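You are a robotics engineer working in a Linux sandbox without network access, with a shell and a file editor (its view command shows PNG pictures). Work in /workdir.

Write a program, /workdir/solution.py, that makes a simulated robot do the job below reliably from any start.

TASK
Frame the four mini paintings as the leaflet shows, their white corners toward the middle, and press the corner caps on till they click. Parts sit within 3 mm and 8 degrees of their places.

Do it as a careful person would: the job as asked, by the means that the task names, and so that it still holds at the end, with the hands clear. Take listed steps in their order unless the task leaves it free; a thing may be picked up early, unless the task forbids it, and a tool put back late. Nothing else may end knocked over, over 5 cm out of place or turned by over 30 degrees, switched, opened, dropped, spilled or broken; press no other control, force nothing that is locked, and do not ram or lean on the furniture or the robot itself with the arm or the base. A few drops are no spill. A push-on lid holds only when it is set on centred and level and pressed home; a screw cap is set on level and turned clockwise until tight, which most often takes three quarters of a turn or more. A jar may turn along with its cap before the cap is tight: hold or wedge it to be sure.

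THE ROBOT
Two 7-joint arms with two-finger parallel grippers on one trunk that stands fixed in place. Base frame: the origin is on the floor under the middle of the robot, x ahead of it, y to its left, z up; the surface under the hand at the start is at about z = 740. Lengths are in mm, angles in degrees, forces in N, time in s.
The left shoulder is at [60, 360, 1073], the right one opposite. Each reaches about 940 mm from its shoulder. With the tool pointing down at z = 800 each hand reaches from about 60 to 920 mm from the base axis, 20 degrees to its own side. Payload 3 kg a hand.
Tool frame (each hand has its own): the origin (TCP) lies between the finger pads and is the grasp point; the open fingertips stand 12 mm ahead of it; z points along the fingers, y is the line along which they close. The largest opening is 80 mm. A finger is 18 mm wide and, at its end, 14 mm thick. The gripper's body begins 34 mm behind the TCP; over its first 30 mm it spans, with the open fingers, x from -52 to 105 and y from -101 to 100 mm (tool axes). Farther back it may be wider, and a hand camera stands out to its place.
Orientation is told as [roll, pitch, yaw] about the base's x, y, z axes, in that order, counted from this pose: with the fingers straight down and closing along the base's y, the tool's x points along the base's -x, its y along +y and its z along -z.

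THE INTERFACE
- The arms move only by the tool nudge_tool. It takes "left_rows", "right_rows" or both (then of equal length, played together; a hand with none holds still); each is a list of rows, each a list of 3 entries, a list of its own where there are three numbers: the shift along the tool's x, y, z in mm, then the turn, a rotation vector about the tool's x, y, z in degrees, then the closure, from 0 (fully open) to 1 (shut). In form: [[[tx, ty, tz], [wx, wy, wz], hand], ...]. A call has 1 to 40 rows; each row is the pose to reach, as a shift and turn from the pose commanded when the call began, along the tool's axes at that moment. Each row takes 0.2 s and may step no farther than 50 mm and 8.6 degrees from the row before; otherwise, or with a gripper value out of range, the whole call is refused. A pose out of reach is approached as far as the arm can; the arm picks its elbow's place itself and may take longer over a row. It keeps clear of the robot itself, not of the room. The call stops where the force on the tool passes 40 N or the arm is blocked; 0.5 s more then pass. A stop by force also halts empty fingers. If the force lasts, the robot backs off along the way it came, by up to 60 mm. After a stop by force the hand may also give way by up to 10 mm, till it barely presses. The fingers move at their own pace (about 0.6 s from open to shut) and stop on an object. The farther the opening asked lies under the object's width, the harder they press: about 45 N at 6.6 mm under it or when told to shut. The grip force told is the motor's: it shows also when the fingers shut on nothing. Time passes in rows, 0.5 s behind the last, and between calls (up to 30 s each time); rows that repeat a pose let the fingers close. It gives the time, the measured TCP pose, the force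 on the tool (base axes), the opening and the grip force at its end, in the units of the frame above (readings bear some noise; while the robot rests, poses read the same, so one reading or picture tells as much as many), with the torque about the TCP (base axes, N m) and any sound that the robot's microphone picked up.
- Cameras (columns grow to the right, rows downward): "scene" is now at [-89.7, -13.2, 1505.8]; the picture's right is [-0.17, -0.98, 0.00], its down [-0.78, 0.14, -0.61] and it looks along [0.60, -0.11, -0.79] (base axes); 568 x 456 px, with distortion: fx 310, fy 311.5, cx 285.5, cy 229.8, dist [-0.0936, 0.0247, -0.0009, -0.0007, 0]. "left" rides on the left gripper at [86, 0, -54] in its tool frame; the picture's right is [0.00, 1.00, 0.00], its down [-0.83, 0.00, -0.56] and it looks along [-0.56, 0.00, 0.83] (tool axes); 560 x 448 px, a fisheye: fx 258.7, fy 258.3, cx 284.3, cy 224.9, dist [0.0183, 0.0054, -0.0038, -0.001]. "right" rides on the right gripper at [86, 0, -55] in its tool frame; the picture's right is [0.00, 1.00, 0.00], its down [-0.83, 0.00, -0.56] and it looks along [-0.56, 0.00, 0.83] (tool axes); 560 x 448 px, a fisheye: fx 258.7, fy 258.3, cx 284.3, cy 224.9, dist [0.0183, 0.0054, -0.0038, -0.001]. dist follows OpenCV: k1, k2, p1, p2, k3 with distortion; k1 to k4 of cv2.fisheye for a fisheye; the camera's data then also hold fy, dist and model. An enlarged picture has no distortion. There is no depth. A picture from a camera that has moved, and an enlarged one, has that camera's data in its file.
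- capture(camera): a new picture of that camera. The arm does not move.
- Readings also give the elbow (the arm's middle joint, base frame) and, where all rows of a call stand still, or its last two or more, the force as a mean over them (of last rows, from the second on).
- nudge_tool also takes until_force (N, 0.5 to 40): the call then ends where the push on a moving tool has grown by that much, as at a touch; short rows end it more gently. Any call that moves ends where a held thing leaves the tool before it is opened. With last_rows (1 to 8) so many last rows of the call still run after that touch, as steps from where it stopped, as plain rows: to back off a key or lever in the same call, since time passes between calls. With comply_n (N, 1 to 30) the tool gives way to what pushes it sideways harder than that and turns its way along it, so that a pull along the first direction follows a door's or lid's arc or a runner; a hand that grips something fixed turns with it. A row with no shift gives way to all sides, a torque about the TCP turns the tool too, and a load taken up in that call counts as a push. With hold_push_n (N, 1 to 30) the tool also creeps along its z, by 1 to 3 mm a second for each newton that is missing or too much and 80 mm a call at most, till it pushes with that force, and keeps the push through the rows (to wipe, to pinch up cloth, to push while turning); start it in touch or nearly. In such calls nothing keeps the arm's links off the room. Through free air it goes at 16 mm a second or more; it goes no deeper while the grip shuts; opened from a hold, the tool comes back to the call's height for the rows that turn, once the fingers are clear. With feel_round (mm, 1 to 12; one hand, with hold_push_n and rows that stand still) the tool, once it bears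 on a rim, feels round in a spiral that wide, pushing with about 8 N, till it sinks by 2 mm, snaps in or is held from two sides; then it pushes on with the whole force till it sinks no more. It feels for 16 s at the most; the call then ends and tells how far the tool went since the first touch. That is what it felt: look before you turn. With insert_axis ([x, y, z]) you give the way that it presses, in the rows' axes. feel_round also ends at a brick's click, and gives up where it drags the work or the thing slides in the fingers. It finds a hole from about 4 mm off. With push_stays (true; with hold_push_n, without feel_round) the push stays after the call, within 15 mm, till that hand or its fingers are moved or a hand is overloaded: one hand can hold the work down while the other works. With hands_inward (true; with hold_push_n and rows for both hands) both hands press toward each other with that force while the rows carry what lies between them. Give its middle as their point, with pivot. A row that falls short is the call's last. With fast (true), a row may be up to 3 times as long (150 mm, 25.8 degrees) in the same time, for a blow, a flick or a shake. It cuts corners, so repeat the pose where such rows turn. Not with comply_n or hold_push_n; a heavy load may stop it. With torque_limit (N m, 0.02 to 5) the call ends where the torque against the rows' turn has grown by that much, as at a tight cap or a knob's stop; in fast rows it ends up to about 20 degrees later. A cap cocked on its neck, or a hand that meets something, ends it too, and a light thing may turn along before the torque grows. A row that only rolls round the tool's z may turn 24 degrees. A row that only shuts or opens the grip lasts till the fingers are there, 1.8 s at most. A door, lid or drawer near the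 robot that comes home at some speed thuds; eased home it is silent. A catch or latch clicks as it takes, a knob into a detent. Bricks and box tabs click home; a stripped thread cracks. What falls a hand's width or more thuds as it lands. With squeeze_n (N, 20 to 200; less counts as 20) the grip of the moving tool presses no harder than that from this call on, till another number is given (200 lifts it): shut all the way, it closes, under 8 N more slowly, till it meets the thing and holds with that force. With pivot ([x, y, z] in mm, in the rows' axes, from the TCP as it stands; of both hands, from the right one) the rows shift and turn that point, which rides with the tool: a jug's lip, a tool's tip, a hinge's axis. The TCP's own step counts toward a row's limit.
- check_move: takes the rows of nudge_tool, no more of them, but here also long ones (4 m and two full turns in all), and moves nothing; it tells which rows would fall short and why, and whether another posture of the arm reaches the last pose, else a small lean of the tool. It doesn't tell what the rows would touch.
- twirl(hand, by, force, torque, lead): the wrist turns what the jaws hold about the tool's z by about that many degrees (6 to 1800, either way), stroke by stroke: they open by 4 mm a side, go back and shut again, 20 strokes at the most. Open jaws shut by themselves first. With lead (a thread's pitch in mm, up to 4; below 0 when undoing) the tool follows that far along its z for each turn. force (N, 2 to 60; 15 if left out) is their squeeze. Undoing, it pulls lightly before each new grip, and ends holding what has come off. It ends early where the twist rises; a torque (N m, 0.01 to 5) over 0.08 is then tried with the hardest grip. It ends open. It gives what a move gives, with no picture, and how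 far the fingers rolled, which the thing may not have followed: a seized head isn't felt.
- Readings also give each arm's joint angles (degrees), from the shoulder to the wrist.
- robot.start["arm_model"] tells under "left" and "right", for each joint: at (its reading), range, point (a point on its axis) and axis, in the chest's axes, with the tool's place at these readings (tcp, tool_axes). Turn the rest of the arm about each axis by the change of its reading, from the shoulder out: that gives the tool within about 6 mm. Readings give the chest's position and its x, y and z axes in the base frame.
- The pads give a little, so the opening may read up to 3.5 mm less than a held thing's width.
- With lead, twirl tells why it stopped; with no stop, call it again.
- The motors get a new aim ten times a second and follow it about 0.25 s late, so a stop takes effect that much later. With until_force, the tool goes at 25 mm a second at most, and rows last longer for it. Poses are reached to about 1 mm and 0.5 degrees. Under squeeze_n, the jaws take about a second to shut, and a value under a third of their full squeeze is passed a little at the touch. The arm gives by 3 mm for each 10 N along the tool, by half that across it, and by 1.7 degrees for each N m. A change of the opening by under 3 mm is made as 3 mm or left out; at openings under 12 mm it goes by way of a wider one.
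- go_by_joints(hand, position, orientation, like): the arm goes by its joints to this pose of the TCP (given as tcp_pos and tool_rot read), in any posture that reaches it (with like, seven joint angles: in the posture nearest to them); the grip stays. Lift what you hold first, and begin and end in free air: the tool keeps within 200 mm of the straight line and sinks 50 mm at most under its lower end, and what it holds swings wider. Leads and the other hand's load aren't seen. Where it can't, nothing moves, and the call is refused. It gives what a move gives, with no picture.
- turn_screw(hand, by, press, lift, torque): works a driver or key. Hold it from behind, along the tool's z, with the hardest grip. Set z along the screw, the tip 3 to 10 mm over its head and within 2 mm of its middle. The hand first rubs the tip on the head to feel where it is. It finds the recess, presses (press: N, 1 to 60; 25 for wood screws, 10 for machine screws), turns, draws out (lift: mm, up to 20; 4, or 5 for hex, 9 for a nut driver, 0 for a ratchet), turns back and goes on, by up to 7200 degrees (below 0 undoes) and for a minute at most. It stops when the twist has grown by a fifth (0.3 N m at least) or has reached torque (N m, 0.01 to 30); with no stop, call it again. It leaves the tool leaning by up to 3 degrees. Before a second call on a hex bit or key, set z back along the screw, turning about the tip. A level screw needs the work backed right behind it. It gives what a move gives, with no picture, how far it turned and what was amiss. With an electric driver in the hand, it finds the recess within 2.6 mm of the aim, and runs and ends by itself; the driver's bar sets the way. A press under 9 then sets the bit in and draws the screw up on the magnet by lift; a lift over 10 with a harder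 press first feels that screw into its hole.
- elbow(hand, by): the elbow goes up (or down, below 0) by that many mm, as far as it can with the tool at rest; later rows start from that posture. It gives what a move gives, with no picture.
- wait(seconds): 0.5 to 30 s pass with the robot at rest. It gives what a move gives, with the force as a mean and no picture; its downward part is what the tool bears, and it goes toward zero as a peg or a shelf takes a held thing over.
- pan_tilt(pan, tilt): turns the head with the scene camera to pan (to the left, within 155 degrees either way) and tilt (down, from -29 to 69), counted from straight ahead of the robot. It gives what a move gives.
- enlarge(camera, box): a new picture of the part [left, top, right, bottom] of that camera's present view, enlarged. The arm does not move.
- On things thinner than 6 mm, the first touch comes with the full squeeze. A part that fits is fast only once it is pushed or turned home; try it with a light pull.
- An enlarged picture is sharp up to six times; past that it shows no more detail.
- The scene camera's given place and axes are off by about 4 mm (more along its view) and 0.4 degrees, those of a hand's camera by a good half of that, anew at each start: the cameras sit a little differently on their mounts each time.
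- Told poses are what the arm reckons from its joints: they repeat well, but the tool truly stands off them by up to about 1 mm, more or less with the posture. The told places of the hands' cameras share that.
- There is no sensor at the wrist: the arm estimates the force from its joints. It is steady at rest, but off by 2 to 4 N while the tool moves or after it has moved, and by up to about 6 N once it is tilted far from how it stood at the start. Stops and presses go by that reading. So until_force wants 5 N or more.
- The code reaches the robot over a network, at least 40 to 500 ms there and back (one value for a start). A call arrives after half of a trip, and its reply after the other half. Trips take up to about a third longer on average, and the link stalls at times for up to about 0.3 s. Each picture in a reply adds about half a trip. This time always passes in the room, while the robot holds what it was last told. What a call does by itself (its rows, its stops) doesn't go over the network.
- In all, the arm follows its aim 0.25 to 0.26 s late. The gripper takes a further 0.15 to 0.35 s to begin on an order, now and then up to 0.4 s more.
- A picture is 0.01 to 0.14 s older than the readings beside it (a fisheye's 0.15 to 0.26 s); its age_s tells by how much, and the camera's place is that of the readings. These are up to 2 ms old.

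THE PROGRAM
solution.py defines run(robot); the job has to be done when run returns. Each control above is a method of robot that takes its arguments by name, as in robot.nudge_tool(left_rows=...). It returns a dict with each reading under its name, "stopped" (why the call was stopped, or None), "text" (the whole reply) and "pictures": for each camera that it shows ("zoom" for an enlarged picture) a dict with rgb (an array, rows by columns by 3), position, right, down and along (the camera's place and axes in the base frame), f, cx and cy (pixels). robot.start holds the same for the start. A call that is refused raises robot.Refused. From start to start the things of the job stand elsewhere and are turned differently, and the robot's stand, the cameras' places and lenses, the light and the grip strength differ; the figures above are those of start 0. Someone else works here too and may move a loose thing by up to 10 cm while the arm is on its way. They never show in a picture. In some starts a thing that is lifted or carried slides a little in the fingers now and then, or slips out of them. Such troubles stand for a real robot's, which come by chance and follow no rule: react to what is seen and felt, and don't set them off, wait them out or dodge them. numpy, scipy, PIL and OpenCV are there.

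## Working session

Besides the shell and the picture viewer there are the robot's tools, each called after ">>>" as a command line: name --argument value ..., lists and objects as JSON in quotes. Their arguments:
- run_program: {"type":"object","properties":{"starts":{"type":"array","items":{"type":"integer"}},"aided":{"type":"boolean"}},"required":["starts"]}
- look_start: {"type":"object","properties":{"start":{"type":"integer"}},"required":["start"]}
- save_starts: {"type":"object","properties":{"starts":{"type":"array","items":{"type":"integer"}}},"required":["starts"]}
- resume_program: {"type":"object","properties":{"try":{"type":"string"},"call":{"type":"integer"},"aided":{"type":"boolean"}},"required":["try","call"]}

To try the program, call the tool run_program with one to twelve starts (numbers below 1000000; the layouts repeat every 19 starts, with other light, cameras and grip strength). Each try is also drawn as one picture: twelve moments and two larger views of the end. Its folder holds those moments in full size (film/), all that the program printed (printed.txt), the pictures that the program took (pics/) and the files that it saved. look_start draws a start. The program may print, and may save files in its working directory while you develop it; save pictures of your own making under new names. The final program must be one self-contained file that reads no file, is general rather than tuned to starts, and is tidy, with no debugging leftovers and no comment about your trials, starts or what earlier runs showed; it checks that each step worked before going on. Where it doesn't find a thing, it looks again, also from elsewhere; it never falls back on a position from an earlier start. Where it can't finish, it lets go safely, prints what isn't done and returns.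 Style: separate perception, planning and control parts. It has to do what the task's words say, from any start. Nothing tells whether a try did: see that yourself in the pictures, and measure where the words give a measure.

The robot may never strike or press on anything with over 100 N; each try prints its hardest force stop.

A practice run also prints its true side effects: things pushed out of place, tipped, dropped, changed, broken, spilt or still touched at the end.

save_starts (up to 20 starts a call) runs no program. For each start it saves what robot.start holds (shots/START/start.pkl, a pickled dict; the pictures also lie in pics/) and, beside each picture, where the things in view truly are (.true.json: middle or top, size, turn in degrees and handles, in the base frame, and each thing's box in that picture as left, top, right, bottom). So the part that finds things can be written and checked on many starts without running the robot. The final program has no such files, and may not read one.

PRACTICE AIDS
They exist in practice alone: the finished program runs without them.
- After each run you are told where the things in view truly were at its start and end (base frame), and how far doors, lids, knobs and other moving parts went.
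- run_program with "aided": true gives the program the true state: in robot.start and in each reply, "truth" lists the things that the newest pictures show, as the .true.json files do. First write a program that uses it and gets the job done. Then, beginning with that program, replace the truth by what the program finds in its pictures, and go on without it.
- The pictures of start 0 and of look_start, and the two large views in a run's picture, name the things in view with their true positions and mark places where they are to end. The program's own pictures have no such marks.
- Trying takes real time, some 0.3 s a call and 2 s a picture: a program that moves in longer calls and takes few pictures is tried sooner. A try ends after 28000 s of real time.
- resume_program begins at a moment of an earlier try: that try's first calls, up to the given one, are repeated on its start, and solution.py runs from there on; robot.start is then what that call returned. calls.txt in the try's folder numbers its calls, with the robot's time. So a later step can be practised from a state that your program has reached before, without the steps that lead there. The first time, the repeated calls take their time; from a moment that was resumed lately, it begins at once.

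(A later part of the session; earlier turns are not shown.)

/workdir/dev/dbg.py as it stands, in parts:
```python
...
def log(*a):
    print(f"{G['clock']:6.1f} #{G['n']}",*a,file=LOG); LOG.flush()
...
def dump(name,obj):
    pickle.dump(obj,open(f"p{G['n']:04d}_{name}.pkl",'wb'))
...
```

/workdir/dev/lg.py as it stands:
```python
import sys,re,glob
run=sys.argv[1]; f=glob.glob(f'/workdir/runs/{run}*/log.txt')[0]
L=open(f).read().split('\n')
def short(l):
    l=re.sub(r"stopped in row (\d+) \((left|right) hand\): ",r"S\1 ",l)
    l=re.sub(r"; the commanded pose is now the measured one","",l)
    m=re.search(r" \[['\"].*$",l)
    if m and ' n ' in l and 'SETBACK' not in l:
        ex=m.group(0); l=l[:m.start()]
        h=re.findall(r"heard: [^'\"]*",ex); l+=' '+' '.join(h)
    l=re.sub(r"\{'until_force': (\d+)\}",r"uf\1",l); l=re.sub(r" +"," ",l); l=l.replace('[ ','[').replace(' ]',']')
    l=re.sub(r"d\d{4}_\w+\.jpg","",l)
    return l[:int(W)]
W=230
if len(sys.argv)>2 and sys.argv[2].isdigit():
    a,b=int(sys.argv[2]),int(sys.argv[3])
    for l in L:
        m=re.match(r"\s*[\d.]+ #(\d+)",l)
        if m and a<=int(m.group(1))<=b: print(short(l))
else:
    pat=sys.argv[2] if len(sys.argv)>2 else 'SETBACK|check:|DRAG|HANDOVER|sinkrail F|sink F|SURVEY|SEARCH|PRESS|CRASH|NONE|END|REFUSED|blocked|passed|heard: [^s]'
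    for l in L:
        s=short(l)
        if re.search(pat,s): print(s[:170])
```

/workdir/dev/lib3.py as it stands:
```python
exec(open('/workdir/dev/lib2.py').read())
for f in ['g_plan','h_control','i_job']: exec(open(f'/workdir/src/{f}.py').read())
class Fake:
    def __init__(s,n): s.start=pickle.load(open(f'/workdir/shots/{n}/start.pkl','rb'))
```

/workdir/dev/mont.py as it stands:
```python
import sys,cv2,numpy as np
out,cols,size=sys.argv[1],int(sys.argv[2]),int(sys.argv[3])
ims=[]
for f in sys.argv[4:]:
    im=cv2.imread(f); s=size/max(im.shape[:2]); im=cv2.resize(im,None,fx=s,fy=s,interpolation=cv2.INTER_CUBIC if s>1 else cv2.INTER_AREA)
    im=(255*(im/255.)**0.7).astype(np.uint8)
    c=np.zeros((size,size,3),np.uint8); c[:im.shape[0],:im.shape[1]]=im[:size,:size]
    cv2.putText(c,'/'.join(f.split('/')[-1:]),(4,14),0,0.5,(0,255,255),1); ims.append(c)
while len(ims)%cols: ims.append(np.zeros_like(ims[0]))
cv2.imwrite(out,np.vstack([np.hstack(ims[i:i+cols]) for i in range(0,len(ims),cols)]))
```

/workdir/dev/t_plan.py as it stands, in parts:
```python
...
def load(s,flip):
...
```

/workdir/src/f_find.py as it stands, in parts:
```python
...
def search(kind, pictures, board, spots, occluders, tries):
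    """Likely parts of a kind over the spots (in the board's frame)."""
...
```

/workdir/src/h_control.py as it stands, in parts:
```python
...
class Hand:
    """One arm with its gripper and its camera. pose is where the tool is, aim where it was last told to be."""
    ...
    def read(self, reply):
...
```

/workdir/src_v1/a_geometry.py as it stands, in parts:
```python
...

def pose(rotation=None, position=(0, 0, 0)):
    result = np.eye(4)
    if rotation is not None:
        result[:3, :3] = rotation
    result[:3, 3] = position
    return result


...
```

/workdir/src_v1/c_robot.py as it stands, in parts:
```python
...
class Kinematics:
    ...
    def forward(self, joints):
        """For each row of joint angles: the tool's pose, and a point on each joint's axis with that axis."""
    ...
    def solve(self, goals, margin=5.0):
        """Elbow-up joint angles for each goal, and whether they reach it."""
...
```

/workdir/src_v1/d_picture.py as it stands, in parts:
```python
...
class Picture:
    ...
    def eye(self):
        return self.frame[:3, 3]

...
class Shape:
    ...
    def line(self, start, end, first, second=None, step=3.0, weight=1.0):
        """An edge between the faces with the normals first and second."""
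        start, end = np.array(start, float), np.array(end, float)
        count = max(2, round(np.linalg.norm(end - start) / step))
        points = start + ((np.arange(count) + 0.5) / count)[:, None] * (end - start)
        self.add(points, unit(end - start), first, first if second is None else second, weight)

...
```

View /workdir/v/m.png

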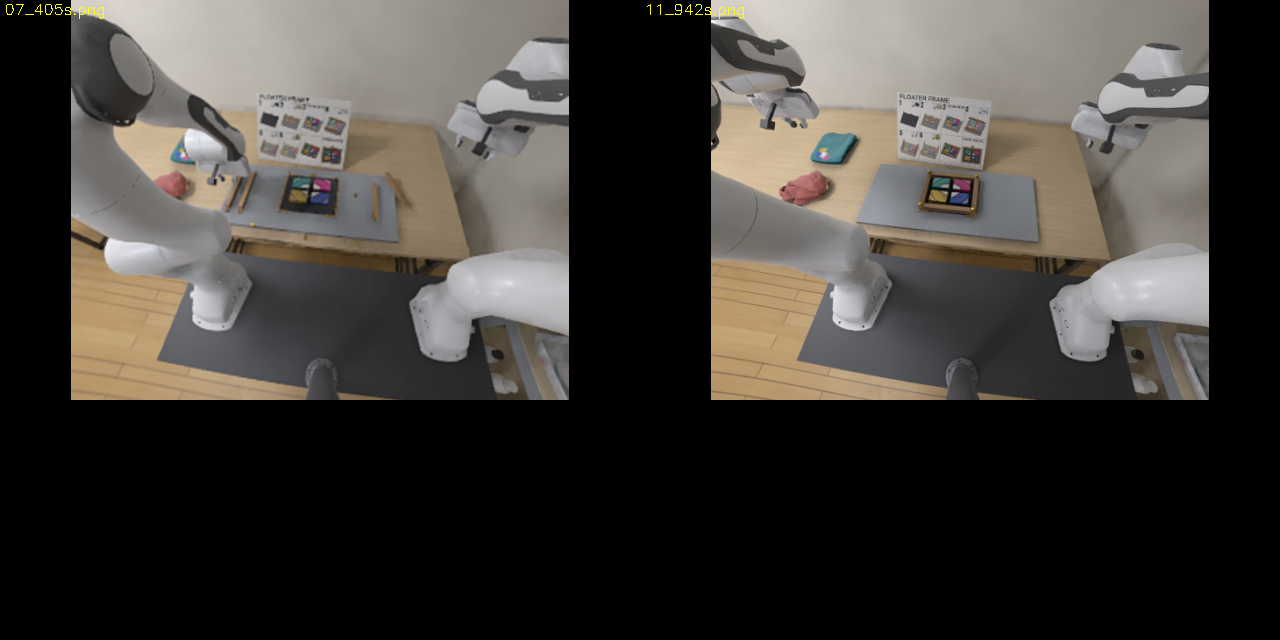

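```bash
cd /workdir; cat > solution.py <<'EOF'
import pickle, numpy as np
def run(robot):
    out=[]
    for pan,tilt in ((-60,20),(-95,10),(-95,45),(-130,10),(-130,45),(60,20),(95,20),(135,20),(0,0)):
        robot.pan_tilt(pan=pan,tilt=tilt)
        out.append(robot.capture(camera='scene')['pictures']['scene'])
    pickle.dump(out,open('room.pkl','wb'))
EOF
```

```text
(no output)
```

>>> run_program --starts '[14,0]' --aided true

```text
start 14: the program ran to its end; ended at 18 s after 18 calls; force stops 0; side effects: none; picture: runs/010_start14/film.png
truly, at the start (base frame, mm): spacer block middle [378.0, 314.0, 768.0], turned 59.0 degrees; teal mini painting middle [351.0, -258.0, 760.0], turned -167.0 degrees; spacer block middle [373.0, -73.0, 768.0], turned 91.0 degrees; pink mini painting middle [550.0, 310.0, 766.0], turned 90.0 degrees; spacer block middle [281.0, 253.0, 768.0], turned 149.0 degrees; blue mini painting middle [550.0, -70.0, 766.0], turned -90.0 degrees; spacer block middle [298.0, -146.0, 768.0], turned 141.0 degrees; gold mini painting middle [465.0, 310.0, 766.0], turned -90.0 degrees; long rail middle [435.0, 390.0, 770.0], turned 0.0 degrees; short rail middle [435.0, -150.0, 770.0], turned 0.0 degrees; long rail middle [435.0, 445.0, 770.0], turned 0.0 degrees; short rail middle [510.0, -250.0, 767.0], turned -146.0 degrees; corner cap middle [278.0, 322.0, 765.0], turned -8.0 degrees; corner cap middle [614.0, 144.0, 747.0], turned 67.0 degrees; corner cap middle [256.0, -79.0, 747.0], turned -86.0 degrees; corner cap middle [255.0, 111.0, 747.0], turned -10.0 degrees
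truly, at the end (base frame, mm): spacer block middle [378.0, 314.0, 768.0], turned 59.0 degrees; teal mini painting middle [351.0, -258.0, 760.0], turned -167.0 degrees; spacer block middle [373.0, -73.0, 768.0], turned 91.0 degrees; pink mini painting middle [550.0, 310.0, 766.0], turned 90.0 degrees; spacer block middle [281.0, 253.0, 768.0], turned 149.0 degrees; blue mini painting middle [550.0, -70.0, 766.0], turned -90.0 degrees; spacer block middle [298.0, -146.0, 768.0], turned 141.0 degrees; gold mini painting middle [465.0, 310.0, 766.0], turned -90.0 degrees; long rail middle [435.0, 390.0, 770.0], turned 0.0 degrees; short rail middle [435.0, -150.0, 770.0], turned 0.0 degrees; long rail middle [435.0, 445.0, 770.0], turned 0.0 degrees; short rail middle [510.0, -250.0, 767.0], turned -146.0 degrees; corner cap middle [278.0, 322.0, 765.0], turned -8.0 degrees; corner cap middle [614.0, 144.0, 747.0], turned 67.0 degrees; corner cap middle [256.0, -79.0, 747.0], turned -86.0 degrees; corner cap middle [255.0, 111.0, 747.0], turned -10.0 degrees

start 0: the program ran to its end; ended at 25 s after 18 calls; force stops 0; side effects: none; picture: runs/010_start0/film.png
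truly, at the start (base frame, mm): spacer block middle [438.0, 110.0, 768.0], turned -87.0 degrees; teal mini painting middle [607.0, -267.0, 766.0], turned -24.0 degrees; spacer block middle [342.0, -362.0, 768.0], turned -161.0 degrees; pink mini painting middle [600.0, 110.0, 766.0], turned 90.0 degrees; spacer block middle [375.0, 83.0, 768.0], turned 149.0 degrees; blue mini painting middle [496.0, -461.0, 757.0], turned 179.0 degrees; spacer block middle [356.0, -295.0, 768.0], turned -42.0 degrees; gold mini painting middle [515.0, 110.0, 766.0], turned -90.0 degrees; long rail middle [485.0, 190.0, 770.0], turned 0.0 degrees; short rail middle [485.0, -350.0, 770.0], turned 0.0 degrees; long rail middle [485.0, 245.0, 770.0], turned 0.0 degrees; short rail middle [485.0, -405.0, 770.0], turned 0.0 degrees; corner cap middle [457.0, 287.0, 747.0], turned -4.0 degrees; corner cap middle [653.0, -149.0, 747.0], turned -91.0 degrees; corner cap middle [329.0, -193.0, 765.0], turned 81.0 degrees; corner cap middle [330.0, -61.0, 765.0], turned -80.0 degrees
truly, at the end (base frame, mm): spacer block middle [438.0, 110.0, 768.0], turned -87.0 degrees; teal mini painting middle [607.0, -267.0, 766.0], turned -24.0 degrees; spacer block middle [342.0, -362.0, 768.0], turned -161.0 degrees; pink mini painting middle [600.0, 110.0, 766.0], turned 90.0 degrees; spacer block middle [375.0, 83.0, 768.0], turned 149.0 degrees; blue mini painting middle [496.0, -461.0, 757.0], turned 179.0 degrees; spacer block middle [356.0, -295.0, 768.0], turned -42.0 degrees; gold mini painting middle [515.0, 110.0, 766.0], turned -90.0 degrees; long rail middle [485.0, 190.0, 770.0], turned 0.0 degrees; short rail middle [485.0, -350.0, 770.0], turned 0.0 degrees; long rail middle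 [485.0, 245.0, 770.0], turned 0.0 degrees; short rail middle [485.0, -405.0, 770.0], turned 0.0 degrees; corner cap middle [457.0, 287.0, 747.0], turned -4.0 degrees; corner cap middle [653.0, -149.0, 747.0], turned -91.0 degrees; corner cap middle [329.0, -193.0, 765.0], turned 81.0 degrees; corner cap middle [330.0, -61.0, 765.0], turned -80.0 degrees
```

```bash
cd /workdir; python3 - <<'EOF'
import pickle,cv2,numpy as np
for s in (14,0):
    P=pickle.load(open(f'runs/010_start{s}/room.pkl','rb'))
    ims=[cv2.resize(np.array(p['rgb']).astype(np.uint8)[...,::-1],(500,400)) for p in P]
    cv2.imwrite(f'v/room{s}.jpg',np.vstack([np.hstack(ims[i:i+3]) for i in (0,3,6)]))
EOF
```

```text
(no output)
```

View /workdir/v/room14.jpg

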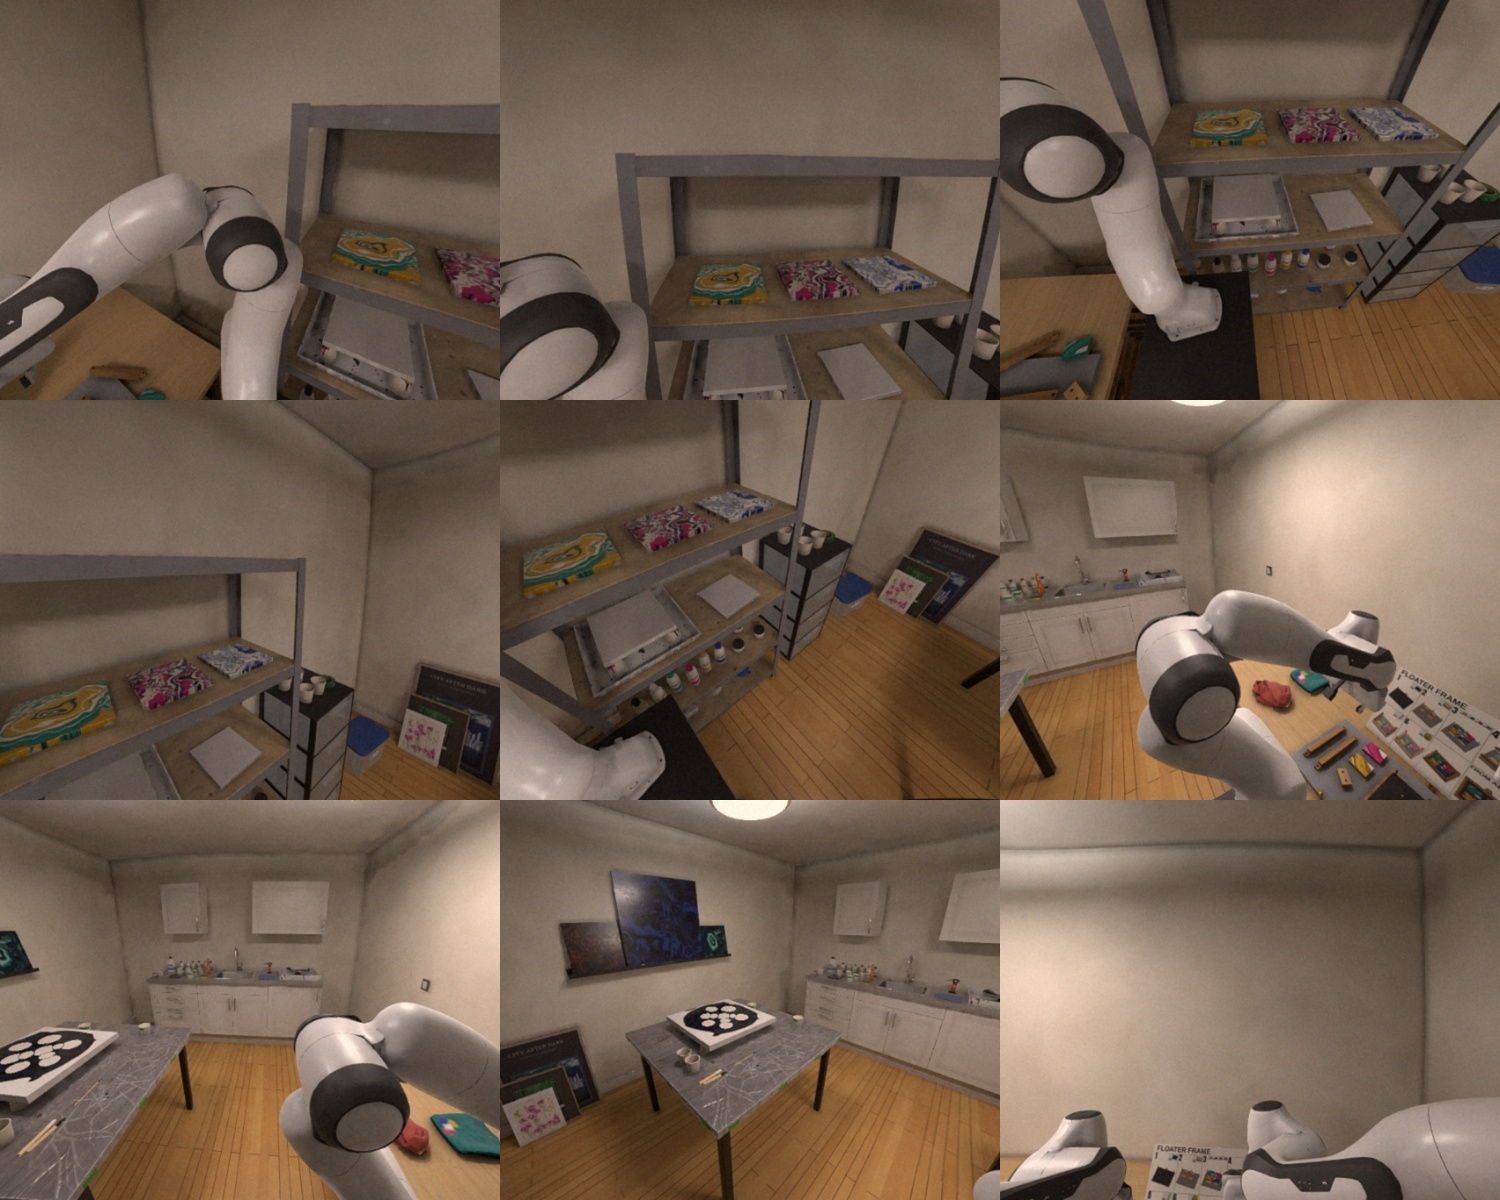

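```bash
cd /workdir; python3 - <<'EOF'
import pickle,cv2,numpy as np
ims=[]
for s in (14,0):
    P=pickle.load(open(f'runs/010_start{s}/room.pkl','rb'))
    for k in (1,2): 
        im=np.array(P[k]['rgb']).astype(np.uint8)[...,::-1].copy(); im=(255*(im/255.)**0.7).astype(np.uint8)
        for x in range(0,568,50): cv2.line(im,(x,0),(x,8),(0,0,255)); cv2.putText(im,str(x),(x,20),0,0.35,(0,0,255))
        for y in range(0,456,50): cv2.line(im,(0,y),(8,y),(0,0,255)); cv2.putText(im,str(y),(10,y+4),0,0.35,(0,0,255))
        ims.append(im); print(s,k,P[k]['position'],im.shape)
cv2.imwrite('v/m.png',np.vstack([np.hstack(ims[:2]),np.hstack(ims[2:])]))
EOF
grep -h "^ *[0-9.]* #[0-9]* board" runs/00[89]*/log.txt | cut -c1-60; grep -n "mat\b\|MAT" dev/lib*.py | head
```

```text
14 1 [-172.4  -93.8 1571.9] (456, 568, 3)
14 2 [-171.3  -81.9 1516.3] (456, 568, 3)
0 1 [-172.1  -93.9 1571.9] (456, 568, 3)
0 2 [-171.1  -81.9 1516.1] (456, 568, 3)
  30.9 #36 board [450.   70.4 756.2] 0.14 mounts [array([-0.
  26.7 #36 board [501.  -30.7 757. ] 0.04 mounts [array([1. 
  28.9 #36 board [448.7 118.6 755.9] -0.04 mounts [array([ 1
 456.6 #341 board [448.7 118.9 756.1] 0.02 mounts [array([ 1
  32.5 #36 board [500.6 -80.5 757.4] 0.01 mounts [array([ 1.
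  29.2 #36 board [450.2  70.3 756.6] 0.11 mounts [array([-1.
dev/lib.py:4:MAT={0:(485,-80),1:(485,70),2:(435,20),3:(485,-80),4:(435,-30),5:(585,70),6:(685,-30),7:(485,20),8:(435,70),9:(435,70),10:(485,-30),11:(485,70),12:(435,-30),13:(535,120),14:(435,120),15:(485,120),16:(535,20),17:(435,70),18:(685,-30)}
```

View /workdir/v/m.png

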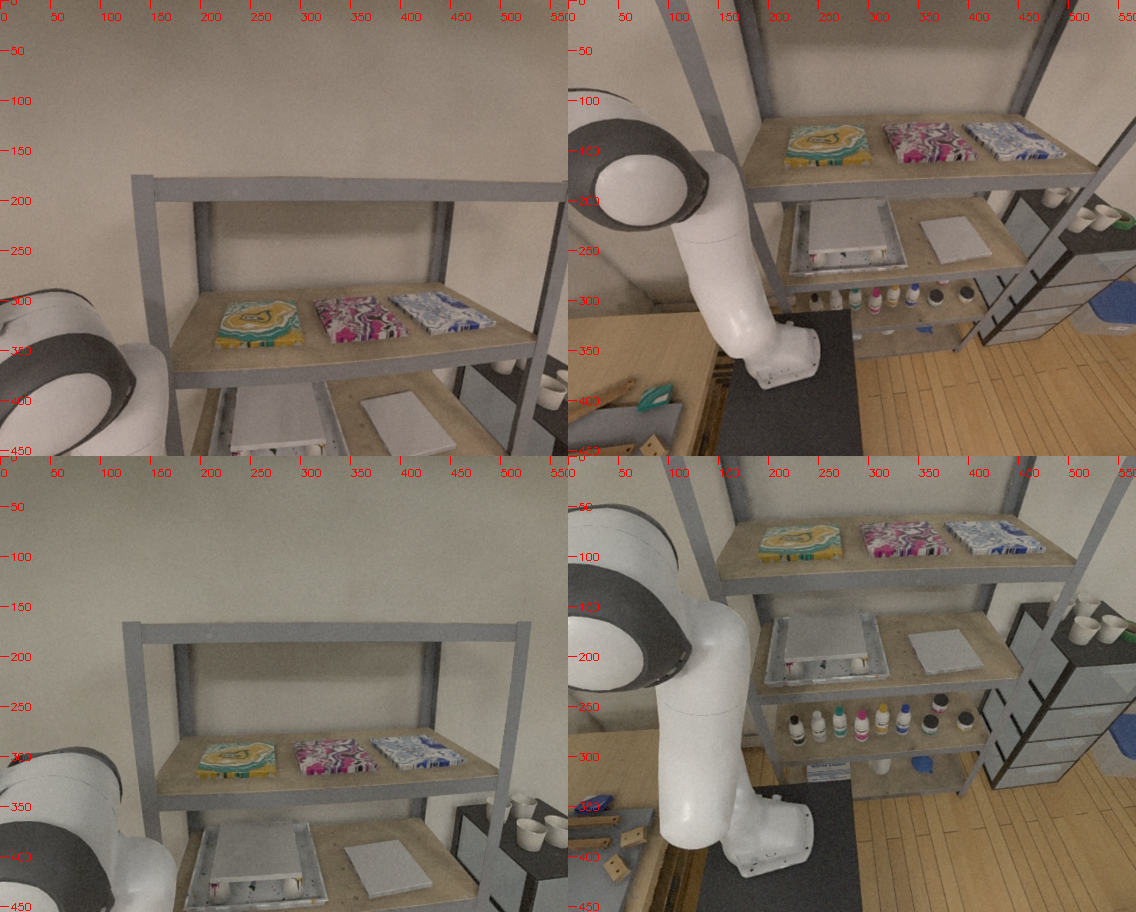

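```bash
cd /workdir; python3 - <<'EOF'
import pickle,cv2,numpy as np
np.set_printoptions(suppress=True,precision=0)
def ray(s,k,uv,b):
    p=pickle.load(open(f'runs/010_start{s}/room.pkl','rb'))[k]
    K=np.array([[p['f'],0,p['cx']],[0,p.get('fy',p['f']),p['cy']],[0,0,1]])
    n=cv2.undistortPoints(np.array([[uv]],float),K,np.array(p['dist']))[0,0]
    d=n[0]*np.array(p['right'])+n[1]*np.array(p['down'])+np.array(p['along'])
    return np.array(p['position'])-[*b,0],d/np.linalg.norm(d)
def tri(R):
    A=sum(np.eye(3)-np.outer(d,d) for o,d in R); b=sum((np.eye(3)-np.outer(d,d))@o for o,d in R); x=np.linalg.solve(A,b)
    return x,[round(np.linalg.norm((np.eye(3)-np.outer(d,d))@(x-o))) for o,d in R]
B14,B0=(450,120),(500,-80)
print('post top',tri([ray(14,1,(132,175),B14),ray(0,1,(122,166),B0)]))
print('shelf FL',tri([ray(14,1,(172,375),B14),ray(0,1,(157,339),B0),ray(14,2,(183,187),B14),ray(0,2,(155,125),B0)]))
print('shelf FR',tri([ray(14,1,(533,341),B14),ray(0,1,(499,322),B0),ray(14,2,(524,171),B14),ray(0,2,(509,110),B0)]))
print('shelf BL',tri([ray(14,1,(201,292),B14),ray(0,1,(181,280),B0)]))
EOF
```

```text
post top (array([-416., -618., 1592.]), [0, 0])
shelf FL (array([-452., -619., 1232.]), [7, 6, 4, 6])
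shelf FR (array([-1266.,  -654.,  1216.]), [5, 1, 4, 5])
shelf BL (array([-439., -895., 1273.]), [2, 2])
```

```bash
cd /workdir; cat > dev/elb.py <<'EOF'
exec(open('/workdir/dev/lib4.py').read())
import re,sys
np.set_printoptions(suppress=True,precision=0,linewidth=200)
h=Hand(Fake(14),'right')
for run in sys.argv[1:]:
    txt=open(glob.glob(f'/workdir/runs/{run}*/log.txt')[0]).read()
    b=np.array(re.search(r'#\d+ board \[([^\]]*)\]',txt).group(1).split(),float)
    R=[(int(m.group(1)),np.array(m.group(2).split(),float),np.array(m.group(3).split(),float)) for m in re.finditer(r'#(\d+) +r n \d+ to \[([^\]]*)\].*? q \[([^\]]*)\]',txt)]
    t,p,l=h.kinematics.forward(np.array([r[2] for r in R]))
    def dist(P): return np.hypot(np.maximum(P[:,0]-(b[0]-416),0),P[:,1]-(b[1]-618))
    d=np.minimum(dist(p[:,3]),dist(p[:,2])+25)
    print(run,b)
    for i in np.argsort(d)[:7]: print('  ',R[i][0],R[i][1],R[i][2],p[i,3],p[i,2],round(d[i]))
EOF
OMP_NUM_THREADS=1 python3 dev/elb.py 009_start14 009_start8 008
```

```text
009_start14 [449. 119. 756.]
   686 [ 450. -390. 1076.] [ 22. -23. -21. 143.  -8.  58.  25.] [  22. -407. 1394.] [ -54. -406. 1364.] 92
   687 [ 482. -358. 1057.] [ 22. -23. -21. 143.  -8.  58.  25.] [  22. -407. 1394.] [ -54. -406. 1364.] 92
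   288 [ 450. -391. 1077.] [ 14. -30. -17. 146.  -9.  63.  33.] [ -21. -405. 1386.] [ -93. -398. 1347.] 94
   593 [ 450. -390. 1077.] [  14.  -29.  -17.  146.  -10.   63. -116.] [ -16. -404. 1388.] [ -89. -397. 1349.] 96
   343 [ 450. -391. 1076.] [ 14. -29. -17. 146.  -9.  63.   3.] [ -16. -404. 1388.] [ -89. -397. 1349.] 96
   2 [ 450. -395. 1078.] [ 13. -29. -17. 146.  -9.  63.  33.] [ -17. -402. 1388.] [ -89. -394. 1349.] 97
   683 [ 450. -390. 1076.] [ 22. -19. -20. 141.  -6.  57.  34.] [  43. -397. 1397.] [ -35. -399. 1372.] 103
009_start8 [450.  70. 757.]
   22 [ 320. -111.  966.] [ 28. -16.  18. 150.   1.  60. -16.] [  38. -343. 1398.] [ -17. -401. 1377.] 172
   2 [ 450. -445. 1078.] [ -2. -27.  -9. 144.  -5.  62.  -8.] [ -11. -370. 1391.] [ -83. -355. 1354.] 177
   257 [ 450. -439. 1078.] [ -5. -27.  -6. 145.  -3.  62. -39.] [ -11. -362. 1392.] [ -83. -347. 1354.] 185
   415 [ 450. -440. 1082.] [ -6. -27.  -5. 144.  -3.  63. -10.] [ -11. -360. 1392.] [ -83. -345. 1354.] 188
   35 [ 360. -316.  965.] [  7. -15.   0. 150.   3.  75.   5.] [  58. -360. 1399.] [ -21. -370. 1378.] 189
   161 [ 450. -439. 1078.] [ -7. -27.  -4. 144.  -2.  62. -40.] [ -10. -357. 1392.] [ -82. -343. 1354.] 191
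   32 [ 485. -316.  964.] [  6.  -4.  -1. 138.   2.  61.   4.] [ 120. -355. 1394.] [  38. -362. 1388.] 210
008 [450.  70. 756.]
   178 [ 450. -439. 1077.] [  9. -28. -19. 145. -10.  62.  27.] [ -14. -399. 1389.] [ -86. -383. 1352.] 149
   474 [ 450. -438. 1077.] [  6. -28. -16. 144.  -8.  62.  25.] [ -15. -391. 1389.] [ -87. -376. 1352.] 157
   2 [ 450. -445. 1078.] [  3. -27. -14. 145.  -7.  62.  -6.] [ -11. -384. 1391.] [ -83. -368. 1354.] 164
   22 [ 320. -112.  967.] [ 33. -16.  12. 150.   0.  60. -15.] [  43. -351. 1399.] [ -13. -407. 1377.] 165
   35 [ 362. -314.  965.] [ 15. -15.  -8. 149.   2.  75.   7.] [  60. -372. 1399.] [ -19. -381. 1378.] 178
   38 [ 310. -228.  844.] [ 26.  -5.   2. 164.   1.  42.   0.] [ 108. -333. 1395.] [  35. -372. 1388.] 201
   109 [ 308. -120.  846.] [ 25.  -2.  20. 160.  -5.  31. -14.] [ 108. -306. 1391.] [  50. -365. 1389.] 209
```

```bash
cd /workdir; python3 dev/lg.py 009_start3 268 366 | grep -v "anchor" | sed -e 's/ q \[[^]]*\]//' | cut -c1-190; grep "#281 \|#304 " runs/009_start3/log.txt | cut -c130-600
```

```text
 367.1 #269 seated 0.87 [0.2 1. 0.8] [-0.2 -0.1 -0.3]  | true long rail d[-0.4 -0.7 -0.4] y-90.0 t0
 367.1 #269 PLACED long rail [-84. 0. 21.] y-90 t0
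 367.1 #269 FETCH long rail [-94.1 380.5 -5.3] y174 t0
 367.1 #269 first l c6.0 p0 r0 w0/0 g[0. 0. 24.] drag [-94.1 408.5 -5.3] y174 t0
 372.1 #271 l n 15 to [405.8 299.8 845.7] err [-0.6 -0.3 2.2] 0.2 F [1.3, -3.5, 1.3] gap 0.0 
 372.1 #273 examine 0.81 [-94.1 381.1 -5.4] y174 t0 moved [0. 0.7 -0.1]  | true long rail d[0.3 -0.8 0.1] y174.0 t0
 372.1 #273 first l c5.2 p0 r0 w0/0 g[0. 0. 24.1] drag [-94.1 409.1 -5.4] y174 t0
 374.1 #275 l n 2 to [406.3 300.2 804.2] err [0.3 0.3 -0.4] 0.2 F [-0.4, -0.8, 1.2] gap 0.0 
 374.1 #276 examine 0.83 [-94. 381.1 -5.9] y174 t0 moved [0. -0. -0.5]  | true long rail d[0.4 -0.8 -0.4] y174.0 t0
 374.1 #276 first l c5.2 p0 r0 w0/0 g[0. 0. 24.2] drag [-94. 409.1 -5.9] y174 t0
 374.1 #276 DRAG
 375.8 #277 l n 3 to [406.4 300.2 785.8] err [0.5 -0. -0.4] 0.5 F [-1.0, -1.6, 1.1] gap 0.0 
 376.9 #278 l n 2 to [406.4 300.2 785.8] err [0.5 0.2 -0.4] 0.2 F [0.0, -2.6, 1.9] gap 0.0 
 378.0 #279 l n 2 to [406.4 300.2 785.8] err [0.5 0.2 -0.4] 0.2 F [0.0, -2.4, 1.9] gap 0.0 
 379.6 #280 l n 4 to [406.4 300.2 770.8] err [0.1 0.4 5.4] 0.2 F [-0.3, -0.6, 0.6] gap 0.0 uf6 S4 TOUCH 
 381.5 #281 l n 15 to [406.5 328.6 776.2] err [-0.5 -23.4 0.2] 0.2 F [-1.4, -0.2, 5.6] gap 10.0 {'hold_push_n': 8} S7 the force on the tool passed its limit at 40 N (the readings are from af
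 383.4 #282 l n 6 to [406. 305.2 821.4] err [-0.2 0. -0.5] 0.1 F [-0.7, -2.2, -0.4] gap 0.0 
 383.4 #282 FETCH long rail [-94. 409.1 -5.9] y174 t0
 383.4 #282 first l c2.4 p10 r0 w18/38 g[15.7 0. 10.] fit [84. 0. 21.] y90 t0
 385.1 #284 l n 3 to [390.8 329.8 831.7] err [-0.4 -0.2 0.5] 0.1 F [0.8, -1.1, 0.3] gap 38.0 
 385.1 #286 examine 0.03 [-94. 406.5 -8.8] y173 t90 moved [-0. -2.6 -2.9]  | true long rail d[0.4 24.7 -3.5] y174.0 t0
 386.6 #287 l n 1 to [390.6 329.7 831.9] err [-0.1 -0.2 0.3] 0.1 F [0.8, -1.1, 0.5] gap 38.0 
 386.6 #287 SEARCH NEAR
 386.6 #288 found long rail 0.33 [-94. 381.2 -5.9] y174 t0 | true long rail d[0.5 -0.6 -1.1] y174.0 t0
 389.1 #290 l n 3 to [399.1 327.4 899.6] err [0.1 -0.1 -0.2] 0.3 F [0.5, -0.8, 0.0] gap 38.0 
 389.1 #291 found long rail 0.39 [-94.4 381.3 -5.8] y174 t0 | true long rail d[0.5 -0.6 -0.8] y174.0 t0
 389.1 #291 SETBACK the part is not where it was ['assemble', 'advance', 'fetch', 'inspect']
 391.6 #292 l n 1 to [399.2 327.4 899.5] err [0.2 -0.1 -0.2] 0.2 F [0.6, -0.7, -0.3] gap 38.0 
 391.6 #292 FETCH long rail [-94.4 381.3 -5.8] y174 t0
 391.6 #292 first l c5.9 p0 r0 w0/0 g[-0. 0. 24.2] drag [-94.4 409.3 -5.8] y174 t0
 393.1 #294 l n 3 to [406.5 300.4 845.4] err [0.6 -0.6 -0.1] 0.5 F [-0.1, -1.0, 1.8] gap 0.0 
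 393.1 #296 examine 0.81 [-93.8 381.6 -5.3] y174 t0 moved [0.6 0.3 0.5]  | true long rail d[0.9 -0.2 0.] y174.0 t0
 393.1 #296 first l c5.2 p0 r0 w0/0 g[-0. 0. 24.] drag [-93.8 409.6 -5.3] y174 t0
 395.1 #298 l n 2 to [406.9 300.8 804.1] err [-0.5 -0.1 0.1] 0.3 F [-0.5, -1.2, 1.4] gap 0.0 
 395.1 #299 examine 0.82 [-93.8 381.5 -5.4] y174 t0 moved [0. -0.1 -0.1]  | true long rail d[0.9 -0.3 -0.1] y174.0 t0
 395.1 #299 first l c5.2 p0 r0 w0/0 g[0. 0. 24.1] drag [-93.8 409.5 -5.4] y174 t0
 395.1 #299 DRAG
 396.8 #300 l n 3 to [406.9 300.7 786.1] err [0.2 -0.3 -0.3] 0.3 F [-0.3, -1.1, 2.4] gap 0.0 
 397.9 #301 l n 2 to [406.9 300.7 786.1] err [0.1 -0.3 -0.3] 0.3 F [-0.4, -1.1, 2.5] gap 0.0 
 399.0 #302 l n 2 to [406.9 300.7 786.1] err [0.1 -0.3 -0.3] 0.3 F [-0.4, -1.2, 2.4] gap 0.0 
 400.6 #303 l n 4 to [406.9 300.7 771.1] err [-0.4 1. 5.4] 0.3 F [-0.3, -1.1, 4.1] gap 0.0 uf6 S4 TOUCH 
 403.1 #304 l n 15 to [406.5 329.7 776.5] err [-0.2 -16.8 -0.] 0.2 F [1.5, -2.6, 0.8] gap 0.0 {'hold_push_n': 8} S10 the force on the tool passed its limit at 40 N (the readings are from aft
 405.0 #305 l n 6 to [406.3 312.9 821.5] err [0.3 -0.8 0.] 0.1 F [0.7, -1.2, -1.5] gap 0.0 
 405.0 #305 FETCH long rail [-93.8 409.5 -5.4] y174 t0
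 405.0 #305 first l c2.4 p10 r0 w18/38 g[15.7 0. 10.] fit [84. 0. 21.] y90 t0
 406.6 #307 l n 3 to [391.3 330.3 832.] err [-0.2 0.1 -0.3] 0.3 F [-0.6, -2.5, -0.5] gap 38.0 
 406.6 #309 examine 0.08 [-94.3 406.1 -8.3] y174 t90 moved [-0.4 -3.4 -2.9]  | true long rail d[-0.6 23.3 -3.] y174.0 t0
 408.1 #310 l n 1 to [391.2 330.4 831.9] err [-0. -0.1 -0.2] 0.2 F [-0.6, -2.5, -0.4] gap 38.0 
 408.1 #310 SEARCH NEAR
 408.1 #311 found long rail 0.33 [-93.2 382.6 -5.9] y174 t0 | true long rail d[0.4 -0.2 -1.] y174.0 t0
 410.6 #313 l n 3 to [399.6 327.8 900.1] err [0.6 -0.2 -0.1] 0.4 F [-0.7, -1.1, 0.6] gap 38.0 
 410.6 #314 found long rail 0.39 [-94. 382.8 -5.8] y174 t0 | true long rail d[0.4 -0.3 -0.9] y174.0 t0
 410.6 #314 SETBACK the part is not where it was ['assemble', 'advance', 'fetch', 'inspect']
 413.0 #315 l n 1 to [399.8 327.7 900.1] err [0.4 -0.1 -0.1] 0.2 F [-0.6, -1.1, 0.6] gap 38.0 
 413.0 #315 FETCH long rail [-94. 382.8 -5.8] y174 t0
 413.0 #315 first l c4.8 p10 r0 w18/22 g[32.7 0. 13.] fit [84. 0. 21.] y90 t0
 415.6 #317 l n 6 to [374.9 305. 834.] err [-0.2 -0.4 0.3] 0.3 F [0.9, -2.0, 1.4] gap 22.0 
 415.6 #319 examine 0.82 [-93.1 383. -5.1] y174 t0 moved [0.8 0.2 0.7]  | true long rail d[0.7 -0. -0.1] y174.0 t0
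 415.6 #319 first l c4.1 p10 r0 w18/22 g[32.7 0. 13.] fit [84. 0. 21.] y90 t0
 417.6 #321 l n 2 to [375.1 305.2 792.8] err [0. -0. -0.4] 0.4 F [-0.6, -1.4, 1.0] gap 22.0 
 417.6 #322 examine 0.80 [-93.2 383.2 -4.9] y174 t0 moved [-0.1 0.2 0.2]  | true long rail d[0.5 0.2 0.] y174.0 t0
 417.6 #322 first l c4.1 p10 r0 w18/22 g[32.7 0. 13.] fit [84. 0. 21.] y90 t0
 419.1 #323 l n 2 to [375. 305.4 789.] err [0.3 -0.6 -0.] 0.3 F [-0.2, -1.9, 1.9] gap 22.0 
 420.2 #324 l n 2 to [375. 305.4 789.] err [0.3 -0.6 -0.] 0.3 F [-0.2, -2.0, 1.9] gap 22.0 
 421.3 #325 l n 2 to [375. 305.4 789.] err [0.3 -0.6 -0.] 0.3 F [-0.2, -2.0, 2.0] gap 22.0 
 423.3 #326 l n 6 to [375. 305.4 765.] err [-0.4 0.2 6.6] 0.2 F [0.2, -0.9, 3.6] gap 22.0 uf8 S6 TOUCH 
 423.3 #326 SETBACK the jaws did not get the part ['assemble', 'advance', 'fetch', 'take']
 424.2 #327 l n 1 to [374.6 305.6 771.6] err [0.1 0. 0.1] 0.2 F [0.4, -1.1, 2.7] gap 22.0 
 426.3 #328 l n 7 to [374.6 305.6 832.4] err [0.5 0.2 -0.2] 0.1 F [-1.5, -2.1, -0.5] gap 22.0 
 426.3 #328 FETCH long rail [-93.2 383.2 -4.9] y174 t0
 426.3 #328 first l c5.8 p10 r0 w18/20 g[15.7 0. 10.] fit [84. 0. 21.] y90 t0
 428.1 #330 l n 2 to [391.9 303.7 832.1] err [0. -0. -0.3] 0.1 F [-1.4, -1.7, 1.3] gap 19.0 
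 428.1 #332 examine 0.81 [-93. 383. -5.] y174 t0 moved [0.2 -0.2 -0.1]  | true long rail d[0.6 0.1 -0.2] y174.0 t0
 428.1 #332 first l c5.1 p10 r0 w18/20 g[15.7 0. 10.] fit [84. -0. 21.] y90 t0
 430.2 #334 l n 2 to [391.9 303.7 789.8] err [-0.5 0. 0.1] 0.3 F [0.2, -1.6, 2.5] gap 19.0 
 430.2 #335 examine 0.86 [-93. 383.1 -5.] y174 t0 moved [0.1 0.1 -0.]  | true long rail d[0.6 0.2 -0.2] y174.0 t0
 430.2 #335 first l c5.1 p10 r0 w18/20 g[15.7 0. 10.] fit [84. -0. 21.] y90 t0
 431.7 #336 l n 2 to [392. 303.7 785.8] err [0.4 -0. -0.1] 0.3 F [-0.6, -1.4, 1.2] gap 19.0 
 432.8 #337 l n 2 to [392. 303.7 785.8] err [0.4 -0. -0.1] 0.2 F [-0.6, -1.4, 1.3] gap 19.0 
 433.9 #338 l n 2 to [392. 303.7 785.8] err [-0.1 0.1 -0.2] 0.2 F [-0.2, -1.7, 1.4] gap 19.0 
 435.7 #339 l n 6 to [392. 303.7 761.8] err [0.5 0.3 10.] 0.2 F [0.7, -1.3, 1.6] gap 19.0 uf8 S5 TOUCH 
 435.7 #339 SETBACK the jaws did not get the part ['assemble', 'advance', 'fetch', 'take']
 436.6 #340 l n 1 to [392.5 304. 771.8] err [0. -0.1 0.] 0.0 F [0.7, -1.3, 1.6] gap 19.0 
 438.7 #341 l n 7 to [392.5 304. 832.2] err [-0.8 -0.1 0.] 0.0 F [-1.4, -0.8, -1.2] gap 19.0 
 438.7 #341 FETCH long rail [-93. 383.1 -5.] y174 t0
 438.7 #341 first l c5.9 p0 r0 w0/0 g[0. -0. 24.1] drag [-93. 411.1 -5.] y174 t0
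 440.2 #343 l n 3 to [407.6 302.2 845.9] err [-0. -0.2 -0.4] 0.2 F [-0.1, -2.0, -0.7] gap 0.0 
 440.2 #345 examine 0.80 [-92.9 382.9 -5.1] y174 t0 moved [0.1 -0.1 -0.]  | true long rail d[0.8 0. -0.1] y174.0 t0
 440.2 #345 first l c5.2 p0 r0 w0/0 g[0. -0. 24.2] drag [-92.9 410.9 -5.1] y174 t0
 442.2 #347 l n 2 to [407.8 302. 804.1] err [-0.4 -0. -0.1] 0.1 F [0.1, -1.0, 2.5] gap 0.0 
 442.2 #348 examine 0.83 [-92.9 382.9 -5.3] y174 t0 moved [0. 0. -0.2]  | true long rail d[0.8 0. -0.4] y174.0 t0
 442.2 #348 first l c5.2 p0 r0 w0/0 g[0.1 0. 24.3] drag [-92.9 410.9 -5.3] y174 t0
 442.2 #348 DRAG
 444.0 #349 l n 3 to [407.8 302. 785.9] err [-0.4 0.1 -0.1] 0.2 F [0.2, -0.8, 2.6] gap 0.0 
 445.1 #350 l n 2 to [407.8 302. 785.9] err [0.4 0.2 0.1] 0.2 F [-1.2, -1.4, 1.1] gap 0.0 
 446.2 #351 l n 2 to [407.8 302. 785.9] err [0.4 0.2 0.1] 0.2 F [-1.3, -1.4, 1.1] gap 0.0 
 447.8 #352 l n 4 to [407.8 302. 770.9] err [0.3 0.3 5.2] 0.2 F [-0.7, -2.4, 2.3] gap 0.0 uf6 S4 TOUCH 
 451.5 #353 l n 15 to [408.1 330.3 776.1] err [0.5 -1.5 1.2] 0.4 F [-2.0, -5.7, 10.6] gap 0.0 {'hold_push_n': 8} 
 453.4 #354 l n 6 to [408.6 328.8 822.3] err [-0.8 0.9 -3.] 0.3 F [0.3, -1.8, -1.5] gap 0.0 
 453.4 #354 FETCH long rail [-92.9 410.9 -5.3] y174 t0
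 453.4 #354 first l c2.3 p10 r0 w18/38 g[15.7 0. 10.] fit [84. 0. 21.] y90 t0
 455.0 #356 l n 3 to [392.2 331.6 831.7] err [0.3 -0.4 0.1] 0.1 F [2.4, -2.8, -0.9] gap 38.0 
 455.0 #358 examine 0.08 [-92.6 414.3 -8.3] y176 t90 moved [0.3 3.4 -3.]  | true long rail d[0. 20.5 -3.8] y176.0 t0
 456.5 #359 l n 1 to [392.3 331.4 831.7] err [0.2 -0.1 0.1] 0.0 F [2.3, -2.8, -0.8] gap 38.0 
 456.5 #359 SEARCH NEAR
 456.5 #360 found long rail 0.38 [-92.5 393.6 -5.7] y176 t0 | true long rail d[0. -0.2 -1.2] y176.0 t0
 456.5 #360 SETBACK the part is not where it was ['assemble', 'advance', 'fetch', 'inspect']
 458.4 #361 l n 1 to [392.4 331.4 831.8] err [0.1 -0.1 0.] 0.0 F [2.3, -2.8, -0.9] gap 38.0 
 458.4 #361 FETCH long rail [-92.5 393.6 -5.7] y176 t0
 458.4 #361 first l c2.9 p10 r0 w18/30 g[-1.8 0. 10.] fit [84. -0. 21.] y90 t0
 459.8 #363 l n 2 to [409.8 312.7 830.8] err [-0.4 -0.1 -0.3] 0.2 F [-0.3, 0.7, 0.3] gap 30.0 
 459.8 #365 examine 0.81 [-92.6 393.8 -5.3] y176 t0 moved [-0.1 0.2 0.4]  | true long rail d[0.3 -0.1 -0.5] y176.0 t0
 459.8 #365 first l c2.2 p10 r0 w18/30 g[-1.8 0. 10.] fit [84. -0. 21.] y90 t0
 4   6] {'hold_push_n': 8} stopped in row 7 (left hand): the force on the tool passed its limit at 40 N (the readings are from after the stop) ['stops so far: 1, the hardest at 40 N', 'stopped in row 7 (left hand): the force on the tool passed its limit at 40 N (the readings are from after the stop); the commanded pose is now the measured one']
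   6] {'hold_push_n': 8} stopped in row 10 (left hand): the force on the tool passed its limit at 40 N (the readings are from after the stop) ['stops so far: 2, the hardest at 40 N', 'stopped in row 10 (left hand): the force on the tool passed its limit at 40 N (the readings are from after the stop); the commanded pose is now the measured one']
```

```bash
cd /workdir; grep -c "HANDOVER" runs/009_start10/log.txt; python3 dev/lg.py 009_start10 "HANDOVER|SETDOWN|DRAG|END"; python3 dev/lg.py 009_start3 "examine 0\.[0-4]"|cut -c1-150;  python3 dev/lg.py 009_start14 "examine 0\.[0-4]"|cut -c1-150; python3 dev/mont.py v/m.png 3 450 runs/009_start8/d0040_ex.jpg runs/009_start14/d0040_ex.jpg runs/009_start14/d0043_ex.jpg runs/009_start3/d0040_ex.jpg runs/009_start3/d049[0-9]_ex.jpg; python3 dev/lg.py 009_start3 494 502 | cut -c1-160
```

```text
1
 122.1 #97 SETDOWN
 150.1 #116 SETDOWN
 374.7 #306 HANDOVER
 549.9 #469 SETDOWN
 588.0 #498 END cpu 86
 385.1 #286 examine 0.03 [-94. 406.5 -8.8] y173 t90 moved [-0. -2.6 -2.9]  | true long rail d[0.4 24.7 -3.5] y174.0 t0
 406.6 #309 examine 0.08 [-94.3 406.1 -8.3] y174 t90 moved [-0.4 -3.4 -2.9]  | true long rail d[-0.6 23.3 -3.] y174.0 t0
 455.0 #358 examine 0.08 [-92.6 414.3 -8.3] y176 t90 moved [0.3 3.4 -3.]  | true long rail d[0. 20.5 -3.8] y176.0 t0
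 630.5 #496 examine 0.01 [-195.3 -234.9 -9.7] y-0 t180 moved [-0.2 0. 0.3]  | true corner cap d[-1.2 77.4 0.] y64.0 t180
 853.8 #621 examine 0.41 [-172.5 200.3 7.1] y-0 t0 moved [-0.1 -0.1 -0.2]  | true corner cap d[-1.1 0.2 -1.] y-8.0 t0
 630.5 #495 l n 2 to [305.9 -316.6 782.5] err [-0.3 0.1 0.1] 0.4 F [-0.2, -1.0, 1.9] gap 35.0 q [62 53 10 82 -11 46 66] 
 630.5 #496 examine 0.01 [-195.3 -234.9 -9.7] y-0 t180 moved [-0.2 0. 0.3]  | true corner cap d[-1.2 77.4 0.] y64.0 t180
 631.7 #497 l n 1 to [305.8 -316.6 782.5] err [-0.2 0.1 0.2] 0.2 F [-0.3, -1.0, 2.0] gap 35.0 q [62 53 10 82 -11 46 66] 
 633.4 #498 l n 5 to [305.7 -316.5 830.8] err [0.2 0. -0.2] 0.1 F [-0.1, -2.3, -0.8] gap 35.0 q [62 48 11 83 -10 50 65] 
 633.4 #498 SEARCH NEAR
 633.4 #499 anchor [-0.1 -0.2 -0.1]
 633.4 #499 found cap 0.50 [-191.7 -314.5 -11.2] y0 t0 | true corner cap d[2.5 -2.4 -1.7] y64.0 t180
 633.4 #499 SETBACK the part is not where it was ['assemble', 'advance', 'fetch', 'inspect']
 634.6 #500 l n 1 to [305.8 -316.5 830.7] err [0. -0.1 -0.3] 0.1 F [-0.1, -2.3, -0.6] gap 35.0 q [62 48 11 83 -10 50 65] 
 634.6 #500 FETCH cap [-191.7 -314.5 -11.2] y0 t0
 634.6 #500 first l c3.9 p-5 r0 w15/35 g[3.8 0. 9.] fit [84. -104. 39.8] y-180 t0
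 638.0 #502 l n 6 to [305.8 -395.7 824.3] err [0.1 0.2 0.2] 0.2 F [0.4, -0.4, 0.2] gap 35.0 q [69 64 8 54 -13 60 68] 
```

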